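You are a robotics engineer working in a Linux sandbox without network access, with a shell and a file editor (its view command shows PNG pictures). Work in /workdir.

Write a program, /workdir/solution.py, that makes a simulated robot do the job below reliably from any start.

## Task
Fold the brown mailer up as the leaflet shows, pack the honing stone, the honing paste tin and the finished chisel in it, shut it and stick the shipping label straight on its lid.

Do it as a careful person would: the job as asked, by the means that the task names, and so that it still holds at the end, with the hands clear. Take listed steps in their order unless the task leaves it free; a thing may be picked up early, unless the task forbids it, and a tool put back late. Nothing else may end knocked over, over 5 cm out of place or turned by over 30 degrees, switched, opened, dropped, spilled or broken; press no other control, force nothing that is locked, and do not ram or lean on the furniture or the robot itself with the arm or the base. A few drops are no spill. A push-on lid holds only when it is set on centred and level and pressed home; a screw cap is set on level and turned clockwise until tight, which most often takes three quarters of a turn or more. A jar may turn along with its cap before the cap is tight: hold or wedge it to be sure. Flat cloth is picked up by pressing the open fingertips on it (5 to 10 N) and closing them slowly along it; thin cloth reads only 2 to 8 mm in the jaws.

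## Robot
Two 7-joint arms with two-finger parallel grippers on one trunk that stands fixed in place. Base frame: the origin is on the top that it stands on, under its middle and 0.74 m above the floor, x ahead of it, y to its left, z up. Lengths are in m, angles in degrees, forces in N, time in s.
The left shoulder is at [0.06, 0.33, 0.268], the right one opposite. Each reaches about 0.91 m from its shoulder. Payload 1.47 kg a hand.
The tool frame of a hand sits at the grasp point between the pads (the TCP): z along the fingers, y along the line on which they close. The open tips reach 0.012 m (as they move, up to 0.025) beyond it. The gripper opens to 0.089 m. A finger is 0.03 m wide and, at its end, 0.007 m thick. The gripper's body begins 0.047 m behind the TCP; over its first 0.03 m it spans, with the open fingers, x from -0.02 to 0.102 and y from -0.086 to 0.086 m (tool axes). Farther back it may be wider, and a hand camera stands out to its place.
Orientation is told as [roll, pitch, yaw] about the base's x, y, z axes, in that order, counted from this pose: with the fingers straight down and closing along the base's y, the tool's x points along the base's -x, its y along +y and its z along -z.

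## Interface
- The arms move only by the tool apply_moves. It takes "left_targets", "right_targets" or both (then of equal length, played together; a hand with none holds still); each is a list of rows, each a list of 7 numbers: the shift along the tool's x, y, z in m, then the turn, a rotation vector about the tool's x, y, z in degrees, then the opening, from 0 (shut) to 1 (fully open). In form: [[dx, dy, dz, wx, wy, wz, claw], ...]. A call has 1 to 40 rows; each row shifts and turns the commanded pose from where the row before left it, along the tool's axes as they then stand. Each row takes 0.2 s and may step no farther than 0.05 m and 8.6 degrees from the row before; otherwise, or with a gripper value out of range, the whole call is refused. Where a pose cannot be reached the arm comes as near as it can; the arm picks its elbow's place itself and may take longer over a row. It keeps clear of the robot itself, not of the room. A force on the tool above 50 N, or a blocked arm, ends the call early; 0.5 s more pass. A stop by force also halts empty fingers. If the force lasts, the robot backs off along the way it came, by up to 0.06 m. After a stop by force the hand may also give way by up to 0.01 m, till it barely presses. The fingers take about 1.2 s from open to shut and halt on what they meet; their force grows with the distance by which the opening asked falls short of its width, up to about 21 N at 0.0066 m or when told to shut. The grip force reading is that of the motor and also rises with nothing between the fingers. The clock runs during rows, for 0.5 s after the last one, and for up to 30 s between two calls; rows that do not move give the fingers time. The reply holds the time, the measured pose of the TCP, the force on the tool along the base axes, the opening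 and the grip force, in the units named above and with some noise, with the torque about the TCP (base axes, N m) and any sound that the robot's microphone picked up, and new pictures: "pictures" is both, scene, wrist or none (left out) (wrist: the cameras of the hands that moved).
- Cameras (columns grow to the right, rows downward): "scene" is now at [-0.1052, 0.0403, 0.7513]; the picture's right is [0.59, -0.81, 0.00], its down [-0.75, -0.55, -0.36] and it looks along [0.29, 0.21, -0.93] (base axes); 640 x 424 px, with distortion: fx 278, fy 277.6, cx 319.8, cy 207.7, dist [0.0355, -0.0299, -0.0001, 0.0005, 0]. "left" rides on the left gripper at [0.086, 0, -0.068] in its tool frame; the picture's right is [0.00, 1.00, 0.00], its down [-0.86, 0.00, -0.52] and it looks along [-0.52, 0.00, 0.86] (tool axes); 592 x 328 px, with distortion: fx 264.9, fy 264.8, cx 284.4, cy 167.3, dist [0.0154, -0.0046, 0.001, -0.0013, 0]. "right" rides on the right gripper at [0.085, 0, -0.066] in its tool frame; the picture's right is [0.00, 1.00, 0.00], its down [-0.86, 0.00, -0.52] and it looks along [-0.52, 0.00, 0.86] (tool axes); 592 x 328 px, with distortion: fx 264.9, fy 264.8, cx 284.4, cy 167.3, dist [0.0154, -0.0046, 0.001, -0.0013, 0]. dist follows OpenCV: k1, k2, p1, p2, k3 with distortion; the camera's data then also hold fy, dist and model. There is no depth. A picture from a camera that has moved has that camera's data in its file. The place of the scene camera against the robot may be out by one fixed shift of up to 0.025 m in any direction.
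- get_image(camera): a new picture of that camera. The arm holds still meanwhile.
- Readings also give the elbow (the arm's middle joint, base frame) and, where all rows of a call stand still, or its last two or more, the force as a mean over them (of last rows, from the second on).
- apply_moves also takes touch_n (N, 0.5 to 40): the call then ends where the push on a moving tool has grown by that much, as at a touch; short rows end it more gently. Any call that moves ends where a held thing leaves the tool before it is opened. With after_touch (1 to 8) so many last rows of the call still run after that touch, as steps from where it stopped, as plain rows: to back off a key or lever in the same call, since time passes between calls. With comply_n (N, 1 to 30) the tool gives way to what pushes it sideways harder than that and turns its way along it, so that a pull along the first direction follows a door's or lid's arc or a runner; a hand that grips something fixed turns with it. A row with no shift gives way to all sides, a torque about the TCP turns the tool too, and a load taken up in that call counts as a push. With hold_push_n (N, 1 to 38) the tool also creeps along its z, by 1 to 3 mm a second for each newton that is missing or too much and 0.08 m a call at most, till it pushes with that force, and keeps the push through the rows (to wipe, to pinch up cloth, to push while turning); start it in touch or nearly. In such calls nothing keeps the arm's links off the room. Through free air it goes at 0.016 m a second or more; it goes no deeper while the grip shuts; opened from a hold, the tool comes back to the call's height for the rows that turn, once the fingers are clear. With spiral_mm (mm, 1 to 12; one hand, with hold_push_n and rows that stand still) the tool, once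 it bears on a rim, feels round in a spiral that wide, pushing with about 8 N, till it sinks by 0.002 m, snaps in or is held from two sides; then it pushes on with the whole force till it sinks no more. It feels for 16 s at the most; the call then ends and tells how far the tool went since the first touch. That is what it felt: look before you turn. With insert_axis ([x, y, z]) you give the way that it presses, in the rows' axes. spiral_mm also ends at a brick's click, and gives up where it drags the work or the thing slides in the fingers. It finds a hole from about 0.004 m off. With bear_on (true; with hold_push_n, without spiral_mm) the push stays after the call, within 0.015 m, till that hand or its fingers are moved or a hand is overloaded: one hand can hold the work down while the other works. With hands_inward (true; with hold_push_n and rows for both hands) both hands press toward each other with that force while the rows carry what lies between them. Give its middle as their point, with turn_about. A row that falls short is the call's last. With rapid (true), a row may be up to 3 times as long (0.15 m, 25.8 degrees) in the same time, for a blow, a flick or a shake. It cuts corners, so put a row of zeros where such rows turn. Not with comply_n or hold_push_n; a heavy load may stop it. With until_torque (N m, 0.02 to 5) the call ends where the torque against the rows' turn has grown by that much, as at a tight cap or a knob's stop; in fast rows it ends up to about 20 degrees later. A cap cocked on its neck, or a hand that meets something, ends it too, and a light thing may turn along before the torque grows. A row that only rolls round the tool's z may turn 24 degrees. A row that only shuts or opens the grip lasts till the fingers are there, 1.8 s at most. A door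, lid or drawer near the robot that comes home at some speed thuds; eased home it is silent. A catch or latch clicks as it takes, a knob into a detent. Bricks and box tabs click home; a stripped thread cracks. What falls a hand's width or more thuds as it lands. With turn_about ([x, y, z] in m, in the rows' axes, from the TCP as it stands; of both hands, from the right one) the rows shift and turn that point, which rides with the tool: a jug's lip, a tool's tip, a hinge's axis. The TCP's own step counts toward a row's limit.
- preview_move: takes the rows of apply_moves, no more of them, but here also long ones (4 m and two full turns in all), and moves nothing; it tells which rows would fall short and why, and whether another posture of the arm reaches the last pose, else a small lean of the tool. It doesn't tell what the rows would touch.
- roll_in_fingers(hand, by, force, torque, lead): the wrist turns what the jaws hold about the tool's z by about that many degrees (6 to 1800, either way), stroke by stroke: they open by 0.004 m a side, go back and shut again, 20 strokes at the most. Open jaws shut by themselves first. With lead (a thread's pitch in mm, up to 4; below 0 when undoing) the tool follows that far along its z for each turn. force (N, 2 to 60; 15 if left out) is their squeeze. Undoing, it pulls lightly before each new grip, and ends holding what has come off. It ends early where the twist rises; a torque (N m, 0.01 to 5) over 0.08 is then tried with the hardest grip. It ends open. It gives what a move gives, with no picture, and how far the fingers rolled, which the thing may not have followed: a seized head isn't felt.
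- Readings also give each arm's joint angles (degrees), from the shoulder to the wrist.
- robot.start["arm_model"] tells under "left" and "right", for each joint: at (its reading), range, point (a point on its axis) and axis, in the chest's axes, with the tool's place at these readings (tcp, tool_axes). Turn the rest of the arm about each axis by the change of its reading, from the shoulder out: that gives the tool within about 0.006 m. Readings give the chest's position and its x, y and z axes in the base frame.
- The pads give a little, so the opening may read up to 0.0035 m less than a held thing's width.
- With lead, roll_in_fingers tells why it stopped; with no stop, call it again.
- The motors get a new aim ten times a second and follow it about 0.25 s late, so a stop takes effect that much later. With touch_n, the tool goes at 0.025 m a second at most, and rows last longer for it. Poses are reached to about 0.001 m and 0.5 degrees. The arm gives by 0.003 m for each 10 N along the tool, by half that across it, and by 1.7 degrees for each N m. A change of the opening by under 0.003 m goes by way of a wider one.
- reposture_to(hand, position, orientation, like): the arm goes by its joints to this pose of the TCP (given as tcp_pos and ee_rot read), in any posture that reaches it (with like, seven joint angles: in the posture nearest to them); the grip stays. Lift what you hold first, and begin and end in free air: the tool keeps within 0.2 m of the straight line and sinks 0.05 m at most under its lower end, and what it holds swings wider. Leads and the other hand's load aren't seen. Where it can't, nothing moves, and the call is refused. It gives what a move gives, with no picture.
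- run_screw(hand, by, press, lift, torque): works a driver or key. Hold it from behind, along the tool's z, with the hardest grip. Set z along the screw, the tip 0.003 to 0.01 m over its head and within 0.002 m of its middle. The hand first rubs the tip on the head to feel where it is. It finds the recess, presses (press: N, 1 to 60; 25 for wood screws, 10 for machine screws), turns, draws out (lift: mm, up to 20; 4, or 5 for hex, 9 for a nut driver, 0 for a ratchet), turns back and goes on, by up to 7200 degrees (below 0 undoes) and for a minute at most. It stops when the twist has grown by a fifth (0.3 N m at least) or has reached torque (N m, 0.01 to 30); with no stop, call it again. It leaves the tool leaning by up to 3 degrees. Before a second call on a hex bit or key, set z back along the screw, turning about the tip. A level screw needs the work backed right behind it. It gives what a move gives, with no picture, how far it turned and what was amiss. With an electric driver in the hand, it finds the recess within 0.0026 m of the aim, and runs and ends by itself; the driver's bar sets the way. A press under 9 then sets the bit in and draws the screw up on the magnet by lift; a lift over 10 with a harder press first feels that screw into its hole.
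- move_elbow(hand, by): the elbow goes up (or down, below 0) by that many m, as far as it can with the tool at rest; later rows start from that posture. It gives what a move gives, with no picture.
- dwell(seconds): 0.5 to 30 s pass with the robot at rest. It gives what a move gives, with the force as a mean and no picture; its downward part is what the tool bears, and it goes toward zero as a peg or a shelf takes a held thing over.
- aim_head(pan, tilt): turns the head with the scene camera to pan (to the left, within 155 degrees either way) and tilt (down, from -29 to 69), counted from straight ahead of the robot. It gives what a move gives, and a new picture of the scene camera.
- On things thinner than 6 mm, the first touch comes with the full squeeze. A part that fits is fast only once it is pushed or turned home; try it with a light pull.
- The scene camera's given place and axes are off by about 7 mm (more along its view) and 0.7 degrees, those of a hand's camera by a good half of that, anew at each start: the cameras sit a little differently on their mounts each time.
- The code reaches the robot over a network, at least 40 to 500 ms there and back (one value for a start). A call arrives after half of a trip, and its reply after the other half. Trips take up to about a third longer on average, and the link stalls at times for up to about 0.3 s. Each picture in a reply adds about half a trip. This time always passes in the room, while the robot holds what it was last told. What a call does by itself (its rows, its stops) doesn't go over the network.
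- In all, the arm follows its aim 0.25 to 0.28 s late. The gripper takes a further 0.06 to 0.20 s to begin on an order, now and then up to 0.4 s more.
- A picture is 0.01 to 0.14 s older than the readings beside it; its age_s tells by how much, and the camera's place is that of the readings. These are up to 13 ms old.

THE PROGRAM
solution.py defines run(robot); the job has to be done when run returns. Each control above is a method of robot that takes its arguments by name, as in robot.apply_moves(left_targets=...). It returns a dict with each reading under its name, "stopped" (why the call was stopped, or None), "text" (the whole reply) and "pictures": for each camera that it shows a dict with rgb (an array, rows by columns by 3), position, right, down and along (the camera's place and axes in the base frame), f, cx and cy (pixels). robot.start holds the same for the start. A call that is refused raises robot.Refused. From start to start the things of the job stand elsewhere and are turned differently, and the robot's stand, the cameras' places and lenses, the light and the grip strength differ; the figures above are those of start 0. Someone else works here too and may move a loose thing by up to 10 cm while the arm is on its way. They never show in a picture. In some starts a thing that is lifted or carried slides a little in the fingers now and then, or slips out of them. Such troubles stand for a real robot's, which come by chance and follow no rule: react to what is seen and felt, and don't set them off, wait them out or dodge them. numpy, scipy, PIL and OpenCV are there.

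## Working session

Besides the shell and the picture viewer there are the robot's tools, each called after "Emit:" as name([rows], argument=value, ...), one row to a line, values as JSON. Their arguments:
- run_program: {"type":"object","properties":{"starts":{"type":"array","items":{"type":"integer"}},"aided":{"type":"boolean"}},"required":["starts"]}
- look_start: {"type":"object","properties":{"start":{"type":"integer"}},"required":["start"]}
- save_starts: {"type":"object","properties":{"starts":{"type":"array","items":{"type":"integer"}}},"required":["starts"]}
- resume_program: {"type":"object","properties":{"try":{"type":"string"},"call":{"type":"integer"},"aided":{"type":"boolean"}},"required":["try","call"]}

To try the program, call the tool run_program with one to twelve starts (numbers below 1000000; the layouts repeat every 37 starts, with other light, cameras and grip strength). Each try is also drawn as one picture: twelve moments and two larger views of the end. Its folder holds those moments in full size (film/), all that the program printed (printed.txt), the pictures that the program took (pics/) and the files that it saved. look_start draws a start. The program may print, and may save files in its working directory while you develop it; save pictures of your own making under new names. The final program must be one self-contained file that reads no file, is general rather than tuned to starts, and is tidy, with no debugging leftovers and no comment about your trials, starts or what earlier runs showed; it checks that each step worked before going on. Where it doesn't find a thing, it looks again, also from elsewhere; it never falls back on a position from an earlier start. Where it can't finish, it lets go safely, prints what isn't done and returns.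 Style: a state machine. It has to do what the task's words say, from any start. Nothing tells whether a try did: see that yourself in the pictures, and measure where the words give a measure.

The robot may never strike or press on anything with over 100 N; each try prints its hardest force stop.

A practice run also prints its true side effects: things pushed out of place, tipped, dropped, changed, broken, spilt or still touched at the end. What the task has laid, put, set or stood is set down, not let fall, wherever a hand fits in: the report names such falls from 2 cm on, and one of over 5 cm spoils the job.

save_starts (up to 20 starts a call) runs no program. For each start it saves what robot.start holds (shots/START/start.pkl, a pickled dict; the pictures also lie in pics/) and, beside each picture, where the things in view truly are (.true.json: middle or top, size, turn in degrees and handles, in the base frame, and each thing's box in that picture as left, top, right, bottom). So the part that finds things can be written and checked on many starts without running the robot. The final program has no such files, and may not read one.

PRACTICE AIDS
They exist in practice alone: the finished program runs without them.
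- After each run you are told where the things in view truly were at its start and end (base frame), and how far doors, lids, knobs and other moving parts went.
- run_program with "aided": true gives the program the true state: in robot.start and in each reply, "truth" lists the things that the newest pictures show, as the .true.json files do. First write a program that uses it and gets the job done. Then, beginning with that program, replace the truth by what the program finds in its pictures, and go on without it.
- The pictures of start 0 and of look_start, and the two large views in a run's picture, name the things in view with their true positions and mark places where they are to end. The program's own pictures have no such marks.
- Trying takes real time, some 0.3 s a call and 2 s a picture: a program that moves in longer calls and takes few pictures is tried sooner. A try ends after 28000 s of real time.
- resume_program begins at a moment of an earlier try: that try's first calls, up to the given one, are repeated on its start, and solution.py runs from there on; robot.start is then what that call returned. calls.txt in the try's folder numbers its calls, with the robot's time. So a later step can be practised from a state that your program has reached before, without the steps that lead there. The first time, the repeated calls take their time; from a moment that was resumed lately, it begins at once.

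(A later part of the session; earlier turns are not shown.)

```bash
cd /workdir; cat tools/part.sh; grep -n "def shut" -A48 v/old/g_pack.py; awk '/after call 426/,0' runs/067_start33/log.txt | cut -c1-420 | head -60
```

```text
#!/bin/bash
# part.sh run from to
cd /workdir; python3 tools/short.py runs/$1/log.txt 1 ${W:-200} | awk -v a=$2 -v b=$3 '/^#/{n=substr($1,2)+0} n>=a && n<=b' | grep -v "pic $" | sed 's/reposture_to/R/; s/swing:[0-9]*<travel:[0-9]*/sw/; s/travel<go:[0-9]*/tr/; s/snap:[0-9]*<//'
77:    def shut(self, side):
78-        """One fingertip leads the tuck down behind the front wall; the other comes to bear on the lid and takes it home."""
79-        rig, hand, stop, box = self.rig, near_hand(side), near_hand(-side), self.box
80-        start = 180 - box.folds["back"] - box.folds["lid"]
81-        way = self.tuck_path(box, side, [(start + 8, box.folds["tuck"] - 4, 0), (86, 62, 5), (58, 76, 14)], 11)
82-        place, axes, grip = self.backstop(box, -side, 0.025)
83-        rig.travel(stop, (place - 0.2 * side * box.y + 0.04 * UP, axes, grip))
84-        rig.travel(hand, way[0])
85-        rig.move(hand, way, step=0.025)
86-        self.look()
87-        rig.move(stop, [(place - 0.05 * side * box.y,), (place,)])
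88-        rig.move(stop, [self.backstop(box, -side, 0)], step=0.006)
89-        box = self.look().folded({"back": 90})
90-        way = self.tuck_path(box, side, [(58, 80, 14), (43, 99, 21), (31, 109, 30), (20, 103, 28)], 16)
91-        for k in (0, 5):
92-            rig.move(hand, way[k + 1:k + 6], step=0.02)
93-            self.look()
94-        rig.move(hand, way[11:], step=0.01, touch_n=15)
95-        self.look()
96-
97-        def on_lid(slope, lean, grip):
98-            return box.folded({"lid": 90 - slope}).against("lid", TUCK + 0.03, 0.01 * side, tool_axes(side * box.y, box.x, lean), grip, -box.x)
99-        rig.move(hand, [on_lid(*at) for at in keyframes([(20, 28, 0.47), (18, 18, 0.65), (10, 14, 0.65)], 7)], step=0.01)
100-        self.look()
101-        rig.move(hand, [on_lid(-4, 12, 0.65)], step=0.004, touch_n=14)
102-        self.look()
103-        rig.shift(hand, 0.06 * UP, step=0.02)
104-        self.look()
105-        rig.move(stop, [self.backstop(box, -side, 0.015)])
106-        self.lift_off(stop, 0.08)
107-        self.look()
STEP ('shut',) after call 426
#427 602s let_go:21<stand_by:26  r[407.5 136.9 135.3] F=[0.0, 0.6, -0.9] w=33.3 {'front': 88.4, '-wall top': 83.8, '-front ear': 89.5, '-inner': 95.5, '-lid wing': 85.3, 'lid': -18.5, '-outer': 89.6, 'back': 84.0, '-back ear': 89.5, '+wall top': 82.5, 'tuck flap': 49.5}[([0.368, 0.162, 0.002], 91.0, 0)] 
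#428 604s swing:156<travel:147 reposture_to r[472.5  29.3 270.9] F=[-0.3, -0.1, -0.1] w=33.3 {'-lid wing': 85.3, '+lid wing': 85.8, '-wall top': 83.8, '+wall top': 82.5, '-front ear': 89.5, '+front ear': 89.5, 'tuck flap': 49.5, '-inner': 95.5, '-outer': 89.6, '+inner': 96.8, '+outer': 89.6}[([0.368, 0.162, 0.002], 91.0, 0)] 
#429 0s snap:78<look:89 get_image {'-lid wing': 85.3, '+lid wing': 85.8, '-wall top': 83.8, '+wall top': 82.5, '-front ear': 89.5, '+front ear': 89.5, 'tuck flap': 49.5, '-inner': 95.5, '-outer': 89.6, '+inner': 96.8, '+outer': 89.6}[([0.368, 0.162, 0.002], 91.0, 0)] taken
#430 0s snap:78<look:89 get_image {'-lid wing': 85.3, '+lid wing': 85.8, '-wall top': 83.8, '+wall top': 82.5, '-front ear': 89.5, '+front ear': 89.5, 'tuck flap': 49.5, '-inner': 95.5, '-outer': 89.6, '+inner': 96.8, '+outer': 89.6}[([0.368, 0.162, 0.002], 91.0, 0)] taken
#431 0s snap:78<look:89 get_image {'-lid wing': 85.3, '+lid wing': 85.8, '-wall top': 83.8, '+wall top': 82.5, '+front ear': 89.5, 'tuck flap': 49.5, '-inner': 95.5, '-outer': 89.6, '+inner': 96.8, '+outer': 89.6}[([0.368, 0.162, 0.002], 91.0, 0)] taken
#432 607s swing:156<travel:147 reposture_to l[266.2 172.9 302.3] F=[0.5, -0.2, -0.4] w=26.9 {'tuck flap': 49.5, 'lid': -18.5, '+lid wing': 85.8, '-lid wing': 85.3, '-wall top': 83.8, '-inner': 95.5, '-outer': 89.6, 'back': 84.0, '+wall top': 82.5, 'front': 88.4}[([0.368, 0.162, 0.002], 91.0, 0)] 
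#433 609s swing:156<travel:147 reposture_to l[210.8 171.1 254.5] F=[-0.7, 1.2, 0.1] w=26.9 {'tuck flap': 49.5, 'lid': -18.5, '+lid wing': 85.8, '-lid wing': 85.3, '-wall top': 83.8, 'back': 84.0, '-inner': 95.5, '-outer': 89.6, '+wall top': 82.5, '+back ear': 89.5}[([0.368, 0.162, 0.002], 91.0, 0)] 
#434 610s travel:149<go:38  l[211.3 170.7 225.7] F=[-0.2, -0.9, -0.4] w=41.8 {'tuck flap': 49.5, 'lid': -18.5, '+lid wing': 85.8, '-lid wing': 85.3, 'back': 84.0, '-wall top': 83.8, '+wall top': 82.5, '+back ear': 89.5, '-back ear': 89.5, '-inner': 95.5}[([0.368, 0.162, 0.002], 91.0, 0)] 
#435 613s shut:182  l[382.6 172.8 183.9] F=[-0.3, -1.8, 3.0] w=41.8 {'tuck flap': 75.4, 'lid': 37.6, '+lid wing': 86.0, '-lid wing': 86.0, '+wall top': 82.5, 'front': 88.4, '-wall top': 83.8, 'back': 85.5, '+inner': 96.8, '+front ear': 89.5}[([0.368, 0.162, 0.002], 91.0, 0)] 
#436 0s snap:78<look:89 get_image {'tuck flap': 75.4, 'lid': 37.6, '+lid wing': 86.0, '-lid wing': 86.0, '+wall top': 82.5, 'front': 88.4, '-wall top': 83.8, 'back': 85.5, '+inner': 96.8, '+front ear': 89.5}[([0.368, 0.162, 0.002], 91.0, 0)] taken
#437 0s snap:78<look:89 get_image {'tuck flap': 75.4, 'lid': 37.6, '+lid wing': 86.0, '-lid wing': 86.0, '+wall top': 82.5, 'front': 88.4, '-wall top': 83.8, 'back': 85.5, '+inner': 96.8, '+outer': 89.6}[([0.368, 0.162, 0.002], 91.0, 0)] taken
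#438 0s snap:78<look:89 get_image {'tuck flap': 75.4, 'lid': 37.6, '+lid wing': 86.0, '-lid wing': 86.0, '+wall top': 82.5, 'front': 88.4, '-wall top': 83.8, 'back': 85.5, '+inner': 96.8, '+outer': 89.6}[([0.368, 0.162, 0.002], 91.0, 0)] taken
#439 619s swing:156<travel:147 reposture_to l[382.2 172.9 183.6] F=[0.7, 0.0, 3.2] w=41.8 r[388.3 -74.6 260.3] F=[0.7, 0.0, -0.2] w=33.3 {'tuck flap': 76.3, 'lid': 37.3, '+lid wing': 86.0, '-lid wing': 86.0, '+wall top': 82.5, 'front': 88.4, '-wall top': 83.8, 'back': 85.5, '+inner': 96.8, '+outer': 89.6}[([0.368, 0.162, 0.002], 91.0, 0)] 
#440 621s swing:156<travel:147 reposture_to l[382.2 172.9 183.6] F=[0.4, 0.6, 2.5] w=41.8 r[253.3  90.3 226.9] F=[0.6, 0.0, 0.2] w=33.3 {'tuck flap': 76.4, 'lid': 37.3, '+lid wing': 86.0, '-lid wing': 86.0, '+wall top': 82.5, 'front': 88.4, '-wall top': 83.8, 'back': 85.5, '+inner': 96.8, '+outer': 89.6}[([0.368, 0.162, 0.002], 91.0, 0)] 
#441 622s swing:156<travel:147 reposture_to r[258.7 125.5 104.5] F=[-0.4, -0.2, -0.3] w=33.3 {'tuck flap': 76.4, 'lid': 37.3, 'back': 85.5, '-lid wing': 86.0, '+lid wing': 86.0, '-wall top': 83.8, '-inner': 95.6, '-outer': 89.6, '+wall top': 82.5, 'front': 88.4}[([0.368, 0.162, 0.002], 91.0, 0)] 
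#442 624s travel:149<go:38  l[382.2 172.9 183.5] F=[0.4, -0.7, 3.5] w=41.8 r[268.  135.5  61.2] F=[0.4, -1.1, 0.1] w=61.9 {'tuck flap': 76.4, 'back': 85.5, 'lid': 37.3, '-lid wing': 86.0, '+lid wing': 86.0, '-wall top': 83.8, '-inner': 95.6, '-outer': 89.6, '+wall top': 82.5, 'front': 88.4}[([0.368, 0.162, 0.002], 91.0, 0)] 
#443 625s shut:185  l[382.5 173.  183.8] F=[1.1, -0.1, 2.3] w=41.8 r[285.9 136.2  62.6] F=[-4.2, -0.3, 2.0] w=62.4 {'tuck flap': 79.1, 'back': 86.0, 'lid': 35.8, '-lid wing': 85.8, '-wall top': 83.8, '-inner': 95.6, '+lid wing': 86.0, '-outer': 89.6, 'front': 88.4, '+wall top': 82.5}[([0.37, 0.162, 0.002], 91.0, 0)] 
#444 0s snap:78<look:89 get_image {'tuck flap': 79.1, 'back': 86.0, 'lid': 35.8, '-lid wing': 85.8, '-wall top': 83.8, '-inner': 95.6, '+lid wing': 86.0, '-outer': 89.6, 'front': 88.4, '+wall top': 82.5}[([0.37, 0.162, 0.002], 91.0, 0)] taken
#445 0s snap:78<look:89 get_image {'tuck flap': 79.1, 'back': 86.0, 'lid': 35.8, '-lid wing': 85.8, '-wall top': 83.8, '-inner': 95.6, '+lid wing': 86.0, '-outer': 89.6, 'front': 88.4, '+wall top': 82.5}[([0.37, 0.162, 0.002], 91.0, 0)] taken
#446 0s snap:78<look:89 get_image {'tuck flap': 79.1, 'back': 86.0, 'lid': 35.8, '+lid wing': 86.0, '-outer': 89.6, 'front': 88.4, '+wall top': 82.5, '+inner': 96.8, '+outer': 89.6}[([0.37, 0.162, 0.002], 91.0, 0)] taken
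#447 629s shut:188  l[414.4 173.  124.6] F=[3.6, -0.1, 3.1] w=42.4 r[286.8 136.   62.4] F=[-3.0, 0.0, 1.1] w=62.4 {'tuck flap': 98.9, 'back': 87.0, 'lid': 63.3, 'front': 88.4, '+lid wing': 88.3, '+wall top': 82.5, '-outer': 89.6, '+inner': 96.8, '+outer': 89.6}[([0.37, 0.162, 0.002], 91.0, 0)] 
#448 630s shut:189  l[419.6 173.1 116. ] F=[0.8, -0.1, 2.4] w=42.4 {'tuck flap': 95.1, 'back': 87.7, 'lid': 66.5, 'front': 83.9, '+lid wing': 88.4, '+wall top': 82.4, '-outer': 89.6, '+inner': 96.9, '+outer': 89.6}[([0.37, 0.162, 0.002], 91.0, 0)] stopped in row 5 (left hand): touch
trouble: the tuck met the front wall
#449 631s let_go:21<recover:74  l[419.3 173.1 116.1] F=[2.1, 0.1, 2.4] w=42.4 r[269.7 118.7 138.2] F=[-0.8, 0.5, 0.9] w=62.1 {'tuck flap': 95.0, 'lid': 66.5, 'front': 83.9, '+lid wing': 88.4, '+wall top': 82.4, 'back': 87.7, '+inner': 96.9, '+outer': 89.6, '-outer': 89.6}[([0.37, 0.162, 0.002], 91.0, 0)] 
#450 632s let_go:21<recover:74  l[433.5 172.4 142.4] F=[0.6, -0.9, 2.5] w=44.5 {'tuck flap': 59.4, 'lid': 52.5, 'front': 83.9, 'back': 87.7, '+lid wing': 88.0, '-outer': 89.6, '+wall top': 82.4, '+inner': 96.9, '+outer': 89.6}[([0.347, 0.16, 0.002], 93.0, 0)] stopped in row 2 (left hand): the held thing left the tool; the commanded pose is now the measured one
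#451 634s let_go:21<recover:74  l[448.  174.1 166.3] F=[0.2, -0.5, 0.6] w=41.7 {'lid': 36.4, 'tuck flap': 52.9, 'back': 87.7, 'front': 83.9, '-outer': 89.6, '+lid wing': 86.2, '+wall top': 82.4, '+inner': 96.9, '+outer': 89.6}[([0.347, 0.161, 0.002], 93.0, 0)] 
#452 635s travel:142<stand_by:31  l[446.9 174.5 197.1] F=[-0.3, 0.3, 0.1] w=41.7 {'lid': 36.4, 'tuck flap': 52.9, 'back': 87.7, '-outer': 89.6, '+lid wing': 86.2, 'front': 83.9, '+wall top': 82.4, '+inner': 96.9, '+outer': 89.6}[([0.347, 0.161, 0.002], 93.0, 0)] 
#453 637s swing:156<travel:147 reposture_to l[474.6 295.9 270.9] F=[-0.7, -0.1, 0.2] w=41.7 {'lid': 36.4, 'back': 87.7, 'tuck flap': 52.9, '-outer': 89.6, '+lid wing': 86.2, '+wall top': 82.4, 'front': 83.9, '+inner': 96.9, '+outer': 89.6}[([0.347, 0.161, 0.002], 93.0, 0)] 
#454 641s swing:156<travel:147 reposture_to r[306.8  61.4 247.1] F=[0.1, 0.2, 1.0] w=62.1 {'tuck flap': 52.9, 'lid': 36.4, '-outer': 89.6, '+lid wing': 86.2, 'back': 87.7, '+wall top': 82.4, 'front': 83.9, '+inner': 96.9, '+outer': 89.6}[([0.347, 0.161, 0.002], 93.0, 0)] 
#455 643s swing:156<travel:147 reposture_to r[474.9  29.  270.9] F=[-0.2, 0.6, -0.1] w=62.1 {'tuck flap': 52.9, '+lid wing': 86.2, '+wall top': 82.4, 'lid': 36.4, '-outer': 89.6, '+inner': 96.9, '+outer': 89.6, 'front': 83.9, 'back': 87.7}[([0.347, 0.161, 0.002], 93.0, 0)] 
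#456 0s snap:78<look:89 get_image {'tuck flap': 52.9, '-lid wing': 86.1, '+lid wing': 86.2, '-wall top': 83.7, '+wall top': 82.4, 'lid': 36.4, '-outer': 89.6, '+inner': 96.9, '+outer': 89.6, 'front': 83.9, 'back': 87.7}[([0.347, 0.161, 0.002], 93.0, 0)] taken
#457 0s snap:78<look:89 get_image {'tuck flap': 52.9, '-lid wing': 86.1, '+lid wing': 86.2, '-wall top': 83.7, '+wall top': 82.4, '-front ear': 89.6, '+front ear': 89.5, 'lid': 36.4, '-inner': 95.7, '-outer': 89.6, '+inner': 96.9}[([0.347, 0.161, 0.002], 93.0, 0)] taken
#458 0s snap:78<look:89 get_image {'tuck flap': 52.9, '-lid wing': 86.1, '+lid wing': 86.2, '-wall top': 83.7, '+wall top': 82.4, '-front ear': 89.6, '+front ear': 89.5, 'lid': 36.4, '-inner': 95.7, '-outer': 89.6}[([0.347, 0.161, 0.002], 93.0, 0)] taken
STEP ('shut',) after call 458
#459 0s snap:78<look:89 get_image {'tuck flap': 52.9, '-lid wing': 86.1, '+lid wing': 86.2, '-wall top': 83.7, '+wall top': 82.4, '-front ear': 89.6, '+front ear': 89.5, 'lid': 36.4, '-inner': 95.7, '-outer': 89.6}[([0.347, 0.161, 0.002], 93.0, 0)] taken
#460 0s snap:78<look:89 get_image {'tuck flap': 52.9, '-lid wing': 86.1, '+lid wing': 86.2, '-wall top': 83.7, '+wall top': 82.4, '-front ear': 89.6, '+front ear': 89.5, 'lid': 36.4, '-inner': 95.7, '-outer': 89.6}[([0.347, 0.161, 0.002], 93.0, 0)] taken
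#461 0s snap:78<look:89 get_image {'tuck flap': 52.9, '-lid wing': 86.1, '+lid wing': 86.2, '-wall top': 83.7, '+wall top': 82.4, '-front ear': 89.6, '+front ear': 89.5, 'lid': 36.4, '-inner': 95.7, '-outer': 89.6}[([0.347, 0.161, 0.002], 93.0, 0)] taken
#462 647s swing:156<travel:147 reposture_to l[346.3 170.3 221.9] F=[-0.3, -0.4, 0.4] w=41.7 {'tuck flap': 52.9, 'lid': 36.4, '+lid wing': 86.2, '-lid wing': 86.1, '+wall top': 82.4, '-wall top': 83.7, 'back': 87.7, 'front': 83.9, '+inner': 96.9, '+outer': 89.6}[([0.347, 0.161, 0.002], 93.0, 0)] 
#463 648s travel:149<go:38  l[346.2 170.6 207.1] F=[-0.3, -0.2, -0.2] w=41.7 {'tuck flap': 52.9, 'lid': 36.4, '+lid wing': 86.2, '-lid wing': 86.1, '+wall top': 82.4, '-wall top': 83.7, 'back': 87.7, 'front': 83.9, '+inner': 96.9, '+outer': 89.6}[([0.347, 0.161, 0.002], 93.0, 0)] 
#464 651s shut:182  l[364.3 171.6 185.1] F=[1.6, 0.1, 2.1] w=42.0 {'tuck flap': 60.9, 'lid': 40.3, '+lid wing': 86.9, '-lid wing': 86.8, '+wall top': 82.4, 'front': 83.9, '-wall top': 83.7, 'back': 87.7, '+inner': 96.9, '+front ear': 89.5}[([0.347, 0.161, 0.002], 93.0, 0)] 
#465 0s snap:78<look:89 get_image {'tuck flap': 60.9, 'lid': 40.3, '+lid wing': 86.9, '-lid wing': 86.8, '+wall top': 82.4, 'front': 83.9, '-wall top': 83.7, 'back': 87.7, '+inner': 96.9, '+front ear': 89.5}[([0.347, 0.161, 0.002], 93.0, 0)] taken
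#466 0s snap:78<look:89 get_image {'tuck flap': 60.9, 'lid': 40.3, '+lid wing': 86.9, '-lid wing': 86.8, '+wall top': 82.4, 'front': 83.9, '-wall top': 83.7, 'back': 87.7, '+inner': 96.9, '+front ear': 89.5}[([0.347, 0.161, 0.002], 93.0, 0)] taken
#467 0s snap:78<look:89 get_image {'tuck flap': 60.9, 'lid': 40.3, '+lid wing': 86.9, '-lid wing': 86.8, '+wall top': 82.4, 'front': 83.9, '-wall top': 83.7, 'back': 87.7, '+inner': 96.9, '+front ear': 89.5}[([0.347, 0.161, 0.002], 93.0, 0)] taken
#468 659s swing:156<travel:147 reposture_to r[383.3 -76.5 260.6] F=[0.3, -0.2, -0.6] w=62.1 {'tuck flap': 62.0, 'lid': 40.7, '+lid wing': 86.9, '-lid wing': 86.9, '+wall top': 82.4, 'front': 83.9, '-wall top': 83.6, 'back': 87.7, '+inner': 96.9, '+front ear': 89.5}[([0.347, 0.161, 0.002], 93.0, 0)] 
#469 661s swing:156<travel:147 reposture_to r[310.9  23.9 231.2] F=[-0.7, 0.3, -0.6] w=62.1 {'tuck flap': 61.8, 'lid': 40.8, '+lid wing': 86.9, '-lid wing': 86.9, '+wall top': 82.4, 'front': 83.9, '-wall top': 83.6, 'back': 87.7, '+inner': 96.9, '+front ear': 89.5}[([0.347, 0.161, 0.002], 93.0, 0)] 
#470 663s swing:156<travel:147 reposture_to r[288.1  45.5 167. ] F=[0.2, 0.2, 0.3] w=62.1 {'tuck flap': 61.5, 'lid': 40.8, '-lid wing': 86.9, '-wall top': 83.6, '+lid wing': 87.0, '-inner': 95.7, '-outer': 89.6, '+wall top': 82.4, 'front': 83.9, '-front ear': 89.6}[([0.347, 0.161, 0.002], 93.0, 0)] 
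#471 664s swing:156<travel:147 reposture_to r[238.8 118.5 104.6] F=[0.1, 0.0, 0.1] w=62.1 {'tuck flap': 61.3, 'lid': 40.9, 'back': 87.7, '-lid wing': 86.9, '+lid wing': 87.0, '-wall top': 83.6, '-inner': 95.7, '-outer': 89.6, '+wall top': 82.4, 'front': 83.9}[([0.347, 0.161, 0.002], 93.0, 0)] 
#472 665s travel:149<go:38  r[246.2 129.9  60.3] F=[0.0, -0.4, -0.5] w=62.1 {'tuck flap': 61.0, 'back': 87.7, 'lid': 41.0, '-lid wing': 87.0, '+lid wing': 87.0, '-wall top': 83.6, '-inner': 95.7, '-outer': 89.6, '+wall top': 82.4, 'front': 84.0}[([0.347, 0.161, 0.002], 93.0, 0)] 
#473 667s shut:185  r[266.5 130.3  61.1] F=[-1.5, -1.1, 0.6] w=62.3 {'tuck flap': 60.2, 'back': 87.7, 'lid': 41.4, '-lid wing': 87.0, '-wall top': 83.6, '-inner': 95.7, '-outer': 89.6, '+lid wing': 87.1, '-front ear': 89.6, 'front': 84.0}[([0.348, 0.161, 0.002], 94.0, 0)] 
#474 0s snap:78<look:89 get_image {'tuck flap': 60.2, 'back': 87.7, 'lid': 41.4, '-lid wing': 87.0, '-wall top': 83.6, '-inner': 95.7, '-outer': 89.6, '+lid wing': 87.1, '-front ear': 89.6, 'front': 84.0}[([0.348, 0.161, 0.002], 94.0, 0)] taken
#475 0s snap:78<look:89 get_image {'tuck flap': 60.2, 'back': 87.7, 'lid': 41.4, '-lid wing': 87.0, '-wall top': 83.6, '-inner': 95.7, '-outer': 89.6, '+lid wing': 87.1, '-front ear': 89.6, 'front': 84.0}[([0.348, 0.161, 0.002], 94.0, 0)] taken
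#476 0s snap:78<look:89 get_image {'tuck flap': 60.2, 'back': 87.7, 'lid': 41.4, '-outer': 89.6, '+lid wing': 87.1, 'front': 84.0, '+wall top': 82.4, '+inner': 96.9, '+outer': 89.6}[([0.348, 0.161, 0.002], 94.0, 0)] taken
#477 670s shut:188  l[395.3 175.3 127.2] F=[7.9, 1.9, 6.4] w=42.8 r[266.4 130.2  61.1] F=[-3.4, -1.3, 1.1] w=62.3 {'tuck flap': 87.8, 'back': 87.6, 'lid': 67.3, 'front': 84.0, '+lid wing': 88.4, '-outer': 89.6, '+wall top': 82.4, '+inner': 96.9, '+outer': 89.6}[([0.348, 0.161, 0.002], 94.0, 0)] 
#478 672s shut:189  l[400.4 175.9 117.6] F=[1.5, 0.1, 1.2] w=41.6 r[264.3 130.1  60.8] F=[-2.8, 0.6, -0.8] w=62.3 {'tuck flap': 72.7, 'back': 87.1, 'lid': 73.7, 'front': 84.6, '+lid wing': 88.6, '+wall top': 82.4, '-outer': 89.6, '+inner': 96.9, '+outer': 89.6}[([0.346, 0.161, 0.002], 94.0, 0)] stopped in row 5 (left hand): touch
trouble: the tuck met the front wall
#479 673s let_go:21<recover:74  r[249.1 112.6 138.7] F=[0.0, -0.2, 0.2] w=61.9 {'tuck flap': 61.9, 'lid': 74.1, 'front': 84.6, 'back': 87.1, '+lid wing': 88.6, '+wall top': 82.4, '+inner': 96.9, '+outer': 89.6, '-outer': 89.6}[([0.34, 0.16, 0.002], 95.0, 0)] 
#480 674s let_go:21<recover:74  l[427.9 179.4 170.5] F=[0.1, -0.3, 0.7] w=41.7 {'tuck flap': 52.9, 'lid': 42.9, 'back': 87.2, 'front': 84.6, '+lid wing': 87.3, '-outer': 89.6, '+wall top': 82.4, '+inner': 96.9, '+outer': 89.6}[([0.34, 0.16, 0.002], 95.0, 0)] 
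#481 675s travel:142<stand_by:31  l[427.2 179.8 201. ] F=[-0.8, 0.3, 0.8] w=41.7 {'tuck flap': 52.9, 'lid': 42.9, 'back': 87.2, '-outer': 89.6, '+lid wing': 87.3, 'front': 84.6, '+wall top': 82.4, '+inner': 96.9, '+outer': 89.6}[([0.34, 0.16, 0.002], 95.0, 0)] 
#482 678s swing:156<travel:147 reposture_to l[452.6 294.6 270.9] F=[-0.8, -0.7, -0.1] w=41.7 {'lid': 42.9, 'back': 87.2, 'tuck flap': 52.9, '-outer': 89.6, '+lid wing': 87.3, '+wall top': 82.4, 'front': 84.6, '+inner': 96.9, '+outer': 89.6}[([0.34, 0.16, 0.002], 95.0, 0)] 
```

```bash
cd /workdir; ls runs/053*; cut -c1-520 runs/053*/log.txt | tail -40
```

```text
calls.txt
film
film.png
log.txt
pics
printed.txt
rec.pkl
solution.py
#1 442s travel:285<shut:83  r[ 249.  -125.4  142.6] F=[0.4, -0.4, -0.1] w=61.9 {'-lid wing': 87.2, '-back ear': 89.7, '-wall top': 84.1, '-outer': 89.6, '-inner': 95.2, '-front ear': 89.5, 'lid': -16.9, 'tuck flap': 51.6, 'back': 84.0, 'front': 88.2}[([0.359, 0.098, 0.002], 89.0, 0)] 
#2 443s travel:285<shut:83  r[ 248.3 -124.2  101.8] F=[0.0, -0.3, 0.1] w=61.9 {'-lid wing': 87.2, '-back ear': 89.7, '-wall top': 84.1, '-outer': 89.6, '-inner': 95.2, '-front ear': 89.5, 'lid': -16.9, 'back': 84.0, 'tuck flap': 51.6, 'front': 88.2}[([0.359, 0.098, 0.002], 89.0, 0)] 
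#3 447s travel:285<shut:84  l[209.1 110.4 224. ] F=[-0.9, 0.6, 1.0] w=41.9 {'tuck flap': 51.6, 'lid': -16.9, '-lid wing': 87.2, '+lid wing': 86.1, '-back ear': 89.7, '-wall top': 84.1, '-outer': 89.6, '-inner': 95.2, '-front ear': 89.5, 'back': 84.0}[([0.359, 0.098, 0.002], 89.0, 0)] 
#4 450s shut:85  l[374.1 109.  182.1] F=[0.6, 1.7, 2.7] w=41.9 {'tuck flap': 76.7, 'lid': 37.8, '+lid wing': 86.2, '-lid wing': 87.2, '+wall top': 84.8, '-back ear': 89.5, 'front': 88.2, '-wall top': 84.1, 'back': 86.5, '-outer': 89.6}[([0.359, 0.099, 0.002], 89.0, 0)] 
#5 0s look:70<shut:86 get_image {'tuck flap': 76.7, 'lid': 37.8, '+lid wing': 86.2, '-lid wing': 87.2, '+wall top': 84.8, '-back ear': 89.5, 'front': 88.2, '-wall top': 84.1, 'back': 86.5, '-outer': 89.6}[([0.359, 0.099, 0.002], 89.0, 0)] taken
#6 452s shut:87  l[374.1 108.9 181.9] F=[1.6, 0.8, 3.0] w=41.9 r[253.1  76.1  63.5] F=[0.6, -0.1, 0.5] w=61.9 {'tuck flap': 76.7, 'back': 86.5, 'lid': 37.9, '-back ear': 89.5, '+lid wing': 86.2, '-lid wing': 87.2, '-wall top': 84.1, '-inner': 95.2, '-outer': 89.6, '+back ear': 89.5}[([0.359, 0.099, 0.002], 89.0, 0)] 
#7 453s shut:88  l[374.3 109.  182.1] F=[1.1, 1.0, 2.6] w=41.9 r[275.3  75.1  60.9] F=[-3.2, -0.5, 2.2] w=62.4 {'tuck flap': 77.7, 'back': 86.7, 'lid': 37.3, '-back ear': 89.5, '-lid wing': 87.2, '-wall top': 84.1, '-inner': 95.2, '+lid wing': 86.2, '-outer': 89.6, '+back ear': 89.5}[([0.36, 0.098, 0.002], 89.0, 0)] 
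#8 0s look:70<shut:89 get_image {'tuck flap': 77.7, 'back': 86.7, 'lid': 37.3, '-back ear': 89.5, '-lid wing': 87.2, '-wall top': 84.1, '-inner': 95.2, '+lid wing': 86.2, '-outer': 89.6, '+back ear': 89.5}[([0.36, 0.098, 0.002], 89.0, 0)] taken
#9 455s shut:92  l[397.7 109.2 146.5] F=[2.9, 1.6, 3.1] w=42.4 {'tuck flap': 89.2, 'back': 87.3, 'lid': 53.5, '-back ear': 89.5, '-lid wing': 88.0, '+lid wing': 88.0, '-wall top': 84.1, 'front': 88.2, '-inner': 95.2, '-outer': 89.6}[([0.361, 0.099, 0.002], 90.0, 0)] 
#10 0s look:70<shut:93 get_image {'tuck flap': 89.2, 'back': 87.3, 'lid': 53.5, '-back ear': 89.5, '-lid wing': 88.0, '+lid wing': 88.0, '-wall top': 84.1, 'front': 88.2, '-inner': 95.2, '-outer': 89.6}[([0.361, 0.099, 0.002], 90.0, 0)] taken
#11 457s shut:92  l[405.6 109.1 122.6] F=[3.3, 0.8, 2.4] w=42.4 {'tuck flap': 98.6, 'back': 87.3, 'lid': 64.5, 'front': 88.2, '-back ear': 89.5, '+lid wing': 88.3, '-lid wing': 88.3, '-wall top': 84.1, '-inner': 95.2, '+wall top': 84.8}[([0.36, 0.099, 0.002], 90.0, 0)] 
#12 0s look:70<shut:93 get_image {'back': 87.3, 'lid': 64.6, 'front': 88.2, '-back ear': 89.5, '+lid wing': 88.3, '-lid wing': 88.3, '-wall top': 84.1, '-inner': 95.2, '+wall top': 84.8, '-outer': 89.6}[([0.36, 0.099, 0.002], 90.0, 0)] taken
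#13 459s shut:94  l[410.5 108.5 100.2] F=[1.3, 0.8, 4.0] w=42.4 r[276.7  74.6  60.9] F=[-2.6, -0.8, 0.8] w=62.1 {'back': 87.4, 'lid': 76.4, 'front': 88.0, '-back ear': 89.5, '+lid wing': 88.6, '-lid wing': 88.6, '+wall top': 84.8, '-wall top': 84.1, '-inner': 95.2, '+front ear': 89.5}[([0.361, 0.099, 0.002], 90.0, 0)] 
#14 0s look:70<shut:95 get_image {'back': 87.4, 'lid': 76.4, 'front': 88.0, '-back ear': 89.5, '+lid wing': 88.6, '-lid wing': 88.6, '+wall top': 84.8, '-wall top': 84.1, '-inner': 95.2, '+front ear': 89.5}[([0.361, 0.099, 0.002], 90.0, 0)] taken
#15 461s shut:99  l[419.5 108.8  93.1] F=[-0.7, -1.1, 2.7] w=58.0 {'back': 87.4, 'front': 88.0, 'lid': 83.4, '-back ear': 89.5, '-lid wing': 88.8, '+lid wing': 88.8, '+wall top': 84.8, '+front ear': 89.5, '-wall top': 84.1, '-inner': 95.2}[([0.362, 0.099, 0.002], 90.0, 0)] 
#16 0s look:70<shut:100 get_image {'back': 87.4, 'front': 88.0, 'lid': 83.4, '-back ear': 89.5, '-lid wing': 88.8, '+lid wing': 88.8, '+wall top': 84.8, '+front ear': 89.5, '-wall top': 84.1, '-inner': 95.2}[([0.362, 0.099, 0.002], 90.0, 0)] taken
#17 463s shut:101  l[420.3 109.1  75.7] F=[-2.0, 2.3, 11.7] w=59.2 {'back': 87.4, 'front': 88.0, 'lid': 94.8, '-back ear': 89.5, '+front ear': 89.5, '-lid wing': 89.1, '+wall top': 84.8, '+lid wing': 89.1, '+inner': 94.5, '-wall top': 84.1}[([0.362, 0.099, 0.002], 90.0, 0)] 
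#18 0s look:70<shut:102 get_image {'back': 87.4, 'front': 88.0, 'lid': 94.8, '-back ear': 89.5, '+front ear': 89.5, '-lid wing': 89.1, '+wall top': 84.8, '+lid wing': 89.1, '+inner': 94.5, '-wall top': 84.1}[([0.362, 0.099, 0.002], 90.0, 0)] taken
#19 464s shut:103  l[418.8 108.9 130.8] F=[0.2, 0.2, -0.1] w=57.4 {'back': 87.4, 'lid': 94.8, '-back ear': 89.5, 'front': 88.0, '-lid wing': 89.1, '-wall top': 84.1, '-inner': 95.2, '-outer': 89.6, '+wall top': 84.8, '+front ear': 89.5}[([0.362, 0.099, 0.002], 90.0, 0)] 
#20 0s look:70<shut:104 get_image {'back': 87.4, 'lid': 94.8, '-back ear': 89.5, 'front': 88.0, '-lid wing': 89.1, '-wall top': 84.1, '-inner': 95.2, '-outer': 89.6, '+wall top': 84.8, '+front ear': 89.5}[([0.362, 0.099, 0.002], 90.0, 0)] taken
#21 465s shut:105  r[263.4  74.   61. ] F=[-0.4, -0.3, 0.0] w=62.1 {'back': 87.4, 'lid': 94.8, 'front': 88.0, '-back ear': 89.5, '-lid wing': 89.1, '-wall top': 84.1, '-inner': 95.2, '+wall top': 84.8, '-outer': 89.6, '+front ear': 89.5}[([0.362, 0.099, 0.002], 90.0, 0)] 
#22 466s lift_off:26<shut:106  r[246.2  57.  138.3] F=[1.0, -0.6, 0.1] w=62.1 {'lid': 94.8, 'front': 88.0, 'back': 87.4, '+wall top': 84.8, '+front ear': 89.5, '+lid wing': 89.1, '-wall top': 84.1, '+inner': 94.5, '-back ear': 89.5, '+outer': 89.6}[([0.362, 0.099, 0.002], 90.0, 0)] 
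#23 0s look:70<shut:107 get_image {'lid': 94.8, 'front': 88.0, 'back': 87.4, '+wall top': 84.8, '+front ear': 89.5, '+lid wing': 89.1, '-wall top': 84.1, '+inner': 94.5, '-back ear': 89.5, '+outer': 89.6}[([0.362, 0.099, 0.002], 90.0, 0)] taken
SAVED shut at call 295
42.108617067337036
```

```bash
cd /workdir; grep -n "PLAN\|STEP\|trouble" runs/067_start19/log.txt | cut -c1-330; W=230 bash tools/part.sh 067_start19 50 100 | head -50
```

```text
1:STEP ('survey',) after call 0
33:PLAN 23.8 -1 8 1 li(0.32,-0.16,-10,s-1,0.30) wa(0.32,-0.20,0,s1,0.51) e(0.32,-0.20,-10,s1,0.04) e(0.32,-0.12,10,s-1,0.10) si(0.32,-0.12,0,s-1,0.03) w(0.32,-0.16,-10,s1,0.26) w(0.30,-0.24,20,s-1,0.23) tu(0.30,-0.16,0,s-1,0.20) fi(0.30,-0.08,0,s-1,0.22)
34:STEP ('shift_aside', 'finished chisel') after call 30
52:STEP ('raise_front_wall',) after call 47
89:STEP ('start_back_wall',) after call 83
110:trouble: a move ended early: out of reach
116:STEP ('start_back_wall',) after call 108
121:trouble: the front wall was not caught
128:STEP ('start_back_wall',) after call 118
133:trouble: the front wall was not caught
#50 93s sw R l[264.3 -246 57.1] F-0.5,-0.7,1.4 
#51 95s tr l[264.5 -245.3 42.9] w0.2 
#52 97s press<hold_down:63 l[264.8 -246.4 29.3] row 5 (left hand): touch
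#53 98s push<press:265 l[265.4 -248.7 28.7] F-4.1,10,26 box(282 -252 2 -3 0) 
#54 100s push<press:269 l[265.3 -248.3 28.9] F-3.7,-0.1,23 
#55 101s push<press:269 l[265.4 -248.4 28.8] F-6,3.1,27 
#59 104s sw R r[426.6 -327.3 57] 
#60 106s tr l[265.5 -248.4 28.8] F-5,6,27 r[425.4 -286.9 36.9] w0.2 
#61 107s pry:19<raise_front_wall:42 l[265.5 -248.4 28.9] F-4.1,1.6,26 r[425.6 -287.2 23.4] 
#62 109s pry:24<raise_front_wall:42 r[419.9 -286.2 24.6] row 6 (right hand): touch
#63 111s pry:24<raise_front_wall:42 r[420.1 -286.4 23.5] F1.4,-0.5,1.3 row 4 (right hand): touch
#64 112s push<pry:30 r[419.9 -286.4 24.4] F10,-1.3,0.3 
#65 113s push<pry:30 r[419.7 -286.4 24.7] F13,-1.8,-0.1 
#66 116s push<pry:32 l[264.9 -248.6 28.8] F-4.6,1.2,26 r[403.3 -286.5 65.8] F10,-4.1,2.9 {front=42} 
#67 117s pry:33<raise_front_wall:42 r[422.6 -286.9 62.4] {front=16} 
#71 119s let_go:21<reach:47 r[422.6 -286.9 90.9] 
#72 122s sw R r[407.7 -319.4 77] 
#73 124s tr r[408.5 -318.9 34.1] w29.0 
#74 125s raise_front_wall:48 r[396.8 -318.1 33.4] 
#75 128s raise_front_wall:49 r[355.9 -315.2 57.4] F5,0.2,0.2 w29.5 {front=61} 
#76 129s raise_front_wall:50 r[364.3 -315.6 52.2] F3.3,-0.8,-1.2 w18.1 {front=57} 
#77 130s set_grip<raise_front_wall:51 r[363.9 -315.5 52.6] F3.1,-1.6,1.8 w2.6 {front=65} 
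#78 131s let_go:21<stand_by:26 l[266.6 -233.7 56.8] box(280 -252 2 -3 0) 
#79 134s sw R l[249.8 -128.3 201.5] r[362.7 -315.8 52.2] F0.7,-0.2,3.6 
#80 137s sw R l[403.9 -118.8 271.3] 
STEP (start_back_wall,) after call 83
#84 140s carry:68<bring:89 r[396.7 -233.2 52.2] F-1.2,0.0,4.1 box(322 -161 2 -10 0) 
#88 144s start_back_wall:69 r[394.8 -233.5 52.5] F-0.5,0.4,3.3 box(320 -161 2 -10 0) 
#89 146s sw R l[187 -58.6 58.5] r[395.2 -233.6 52.6] F0.3,0.0,3.8 
#90 147s tr l[186.8 -59.1 44.4] 
#91 148s start_back_wall:71 l[186.8 -61.5 29.8] F-0.2,1.5,3.2 
#92 154s start_back_wall:72 r[351.4 -226.1 139] F-2.0,1.2,-1.1 w3.4 {front=44 back=25 lid=10} box(300 -158 48 -9 35) 
#93 155s let_go:21<start_back_wall:73 l[193.5 -20.4 225.7] 
#94 157s start_back_wall:74 r[395.6 -232.6 52] F-0.8,-0.4,4.0 w2.7 {front=64 back=9} box(320 -160 2 -9 0) 
#95 160s sw R l[426.1 -27.4 271.3] 
#99 162s carry:68<bring:89 r[406.2 -259.6 52.2] F-2.5,4.2,3.9 w4.7 {back=7} box(326 -193 2 -5 0) 
```

```bash
cd /workdir; for s in 8 5 33; do grep -n "PLAN\|STEP\|trouble" runs/067_start$s/log.txt | cut -c1-300; done; ls runs/067_start19; cat runs/067_start19/printed.txt | head
```

```text
1:STEP ('survey',) after call 0
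31:PLAN 25.8 1 0 1 li(0.32,0.16,10,s1,0.26) wa(0.32,0.16,0,s-1,0.45) e(0.32,0.16,-10,s1,0.08) e(0.32,0.16,0,s-1,0.03) si(0.32,0.16,0,s1,0.02) w(0.30,0.24,-20,s1,0.22) w(0.32,0.24,10,s-1,0.24) tu(0.32,0.24,10,s-1,0.06) fi(0.30,0.12,0,s1,0.22)
32:STEP ('raise_front_wall',) after call 29
68:STEP ('start_back_wall',) after call 64
93:STEP ('start_back_wall',) after call 88
98:trouble: the front wall was not caught
105:STEP ('start_back_wall',) after call 98
110:trouble: the front wall was not caught
1:STEP ('survey',) after call 0
31:PLAN 25.0 -1 8 1 li(0.37,-0.16,-10,s-1,0.17) wa(0.37,-0.16,0,s1,0.03) e(0.37,-0.16,0,s1,0.00) e(0.37,-0.16,0,s-1,0.00) si(0.37,-0.16,0,s-1,0.00) w(0.34,-0.16,0,s1,0.16) w(0.34,-0.16,0,s-1,0.13) tu(0.34,-0.16,0,s-1,0.00) fi(0.34,-0.16,0,s-1,0.05)
32:STEP ('raise_front_wall',) after call 29
68:STEP ('start_back_wall',) after call 64
93:STEP ('crease_front_wall',) after call 88
119:STEP ('raise_back_wall',) after call 113
138:STEP ('fold_ears', 1) after call 131
147:trouble: the front wall was not caught
155:STEP ('fold_ears', 1) after call 146
164:trouble: the front wall was not caught
172:STEP ('fold_ears', 1) after call 161
181:trouble: the front wall was not caught
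1:STEP ('survey',) after call 0
29:PLAN 25.0 1 8 1 li(0.34,0.12,20,s1,0.13) wa(0.34,0.12,20,s-1,0.02) e(0.36,0.16,0,s1,0.05) e(0.36,0.16,0,s-1,0.00) si(0.36,0.16,0,s1,0.00) w(0.36,0.16,0,s1,0.12) w(0.36,0.16,0,s-1,0.00) tu(0.36,0.16,0,s1,0.05) fi(0.36,0.16,0,s1,0.00)
30:STEP ('raise_front_wall',) after call 27
64:STEP ('start_back_wall',) after call 60
85:STEP ('crease_front_wall',) after call 80
111:STEP ('raise_back_wall',) after call 105
132:STEP ('fold_ears', 1) after call 125
161:STEP ('fold_ears', -1) after call 153
191:STEP ('fold_side', 1) after call 182
223:STEP ('fold_side', -1) after call 213
248:STEP ('fold_wing', 1) after call 237
288:STEP ('fold_wing', -1) after call 276
323:STEP ('fold_tuck',) after call 310
352:STEP ('pack', 'honing stone') after call 338
377:STEP ('pack', 'honing paste tin') after call 362
404:STEP ('push_stone_back',) after call 388
417:STEP ('pack', 'finished chisel') after call 400
444:STEP ('shut',) after call 426
467:trouble: the tuck met the front wall
478:STEP ('shut',) after call 458
499:trouble: the tuck met the front wall
509:STEP ('shut',) after call 487
517:trouble: the front wall was not caught
calls.txt
film
film.png
log.txt
pics
printed.txt
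rec.pkl
shots.pkl
solution.py
states
```

```bash
cd /workdir; grep -h "out of reach" runs/*/log.txt | sed 's/.*\]) *//; s/.*\] //' | cut -c1-260 | sort | uniq -c | sort -rn | head; grep -h -o "stopped in row [0-9]* ([a-z]* hand): .\{0,110\}" runs/*/log.txt | sed 's/row [0-9]* ([a-z]* hand)/row/' | sed 's/[0-9.]\+/N/g' | sort | uniq -c | sort -rn | head -20; grep -h -o "heard.\{0,60\}" runs/*/log.txt | sort | uniq -c | sort -rn | head
```

```text
      4 FAILED a move ended early: out of reach
      2 right hand out of reach, approached as far as the arm can: row 1 (row 1: the arm can't take that pose from this posture; short by 0.0 m and 3.0 degrees)
      1 w=0.0002 gf=22.6 right hand out of reach, approached as far as the arm can: row 6 (row 6: the arm is stretched; short by 0.006 m and 5.0 degrees)
      1 trouble: a move ended early: out of reach
      1 right hand out of reach, approached as far as the arm can: row 7 (row 7: joint 2, 4 at its end (1 is at the shoulder); short by 0.007 m and 1.0 degrees)
      1 right hand out of reach, approached as far as the arm can: row 2 (row 2: the arm is stretched; short by 0.004 m and 1.0 degrees)
      1 left hand out of reach, approached as far as the arm can: row 8 (row 8: the arm would meet the robot's body; short by 0.002 m and 0.0 degrees) | stops so far: 1, the hardest at 50 N
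      1 left hand out of reach, approached as far as the arm can: row 7 (row 7: the arm would meet the other arm; short by 0.012 m and 8.0 degrees) | the right wrist leant on something, up to 21 N
      1 left hand out of reach, approached as far as the arm can: row 23 (row 23: joint 4 at its end (1 is at the shoulder); short by 0.013 m and 8.0 degrees)
      1 left hand out of reach, approached as far as the arm can: row 11 (row 11: joint 7 at its end (1 is at the shoulder); short by 0.011 m and 5.0 degrees)
    138 stopped in row: touch
     13 stopped in row: the held thing left the tool; the commanded pose is now the measured one
     12 stopped in row: the force on the tool passed its limit at N N (the readings are from after the stop); the commanded pose is n
      3 stopped in row: the force on the tool passed its limit at N N (the readings are from after the stop) (hand on the other arm);
      2 stopped in row: the arm was blocked; the commanded pose is now the measured one
      2 stopped in row: the arm was blocked (forearm on something outside); the com
      2 stopped in row: the arm was blocked (forearm on something outside); the co
      1 stopped in row: the force on the tool passed its limit at N N (the readings are from after the stop); the commanded pose i
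      3 heard: click, click | stopped in row 5 (left hand): touch
      2 heard: click, click | stopped in row 6 (right hand): touch
      1 heard: thud
      1 heard: click, click
```

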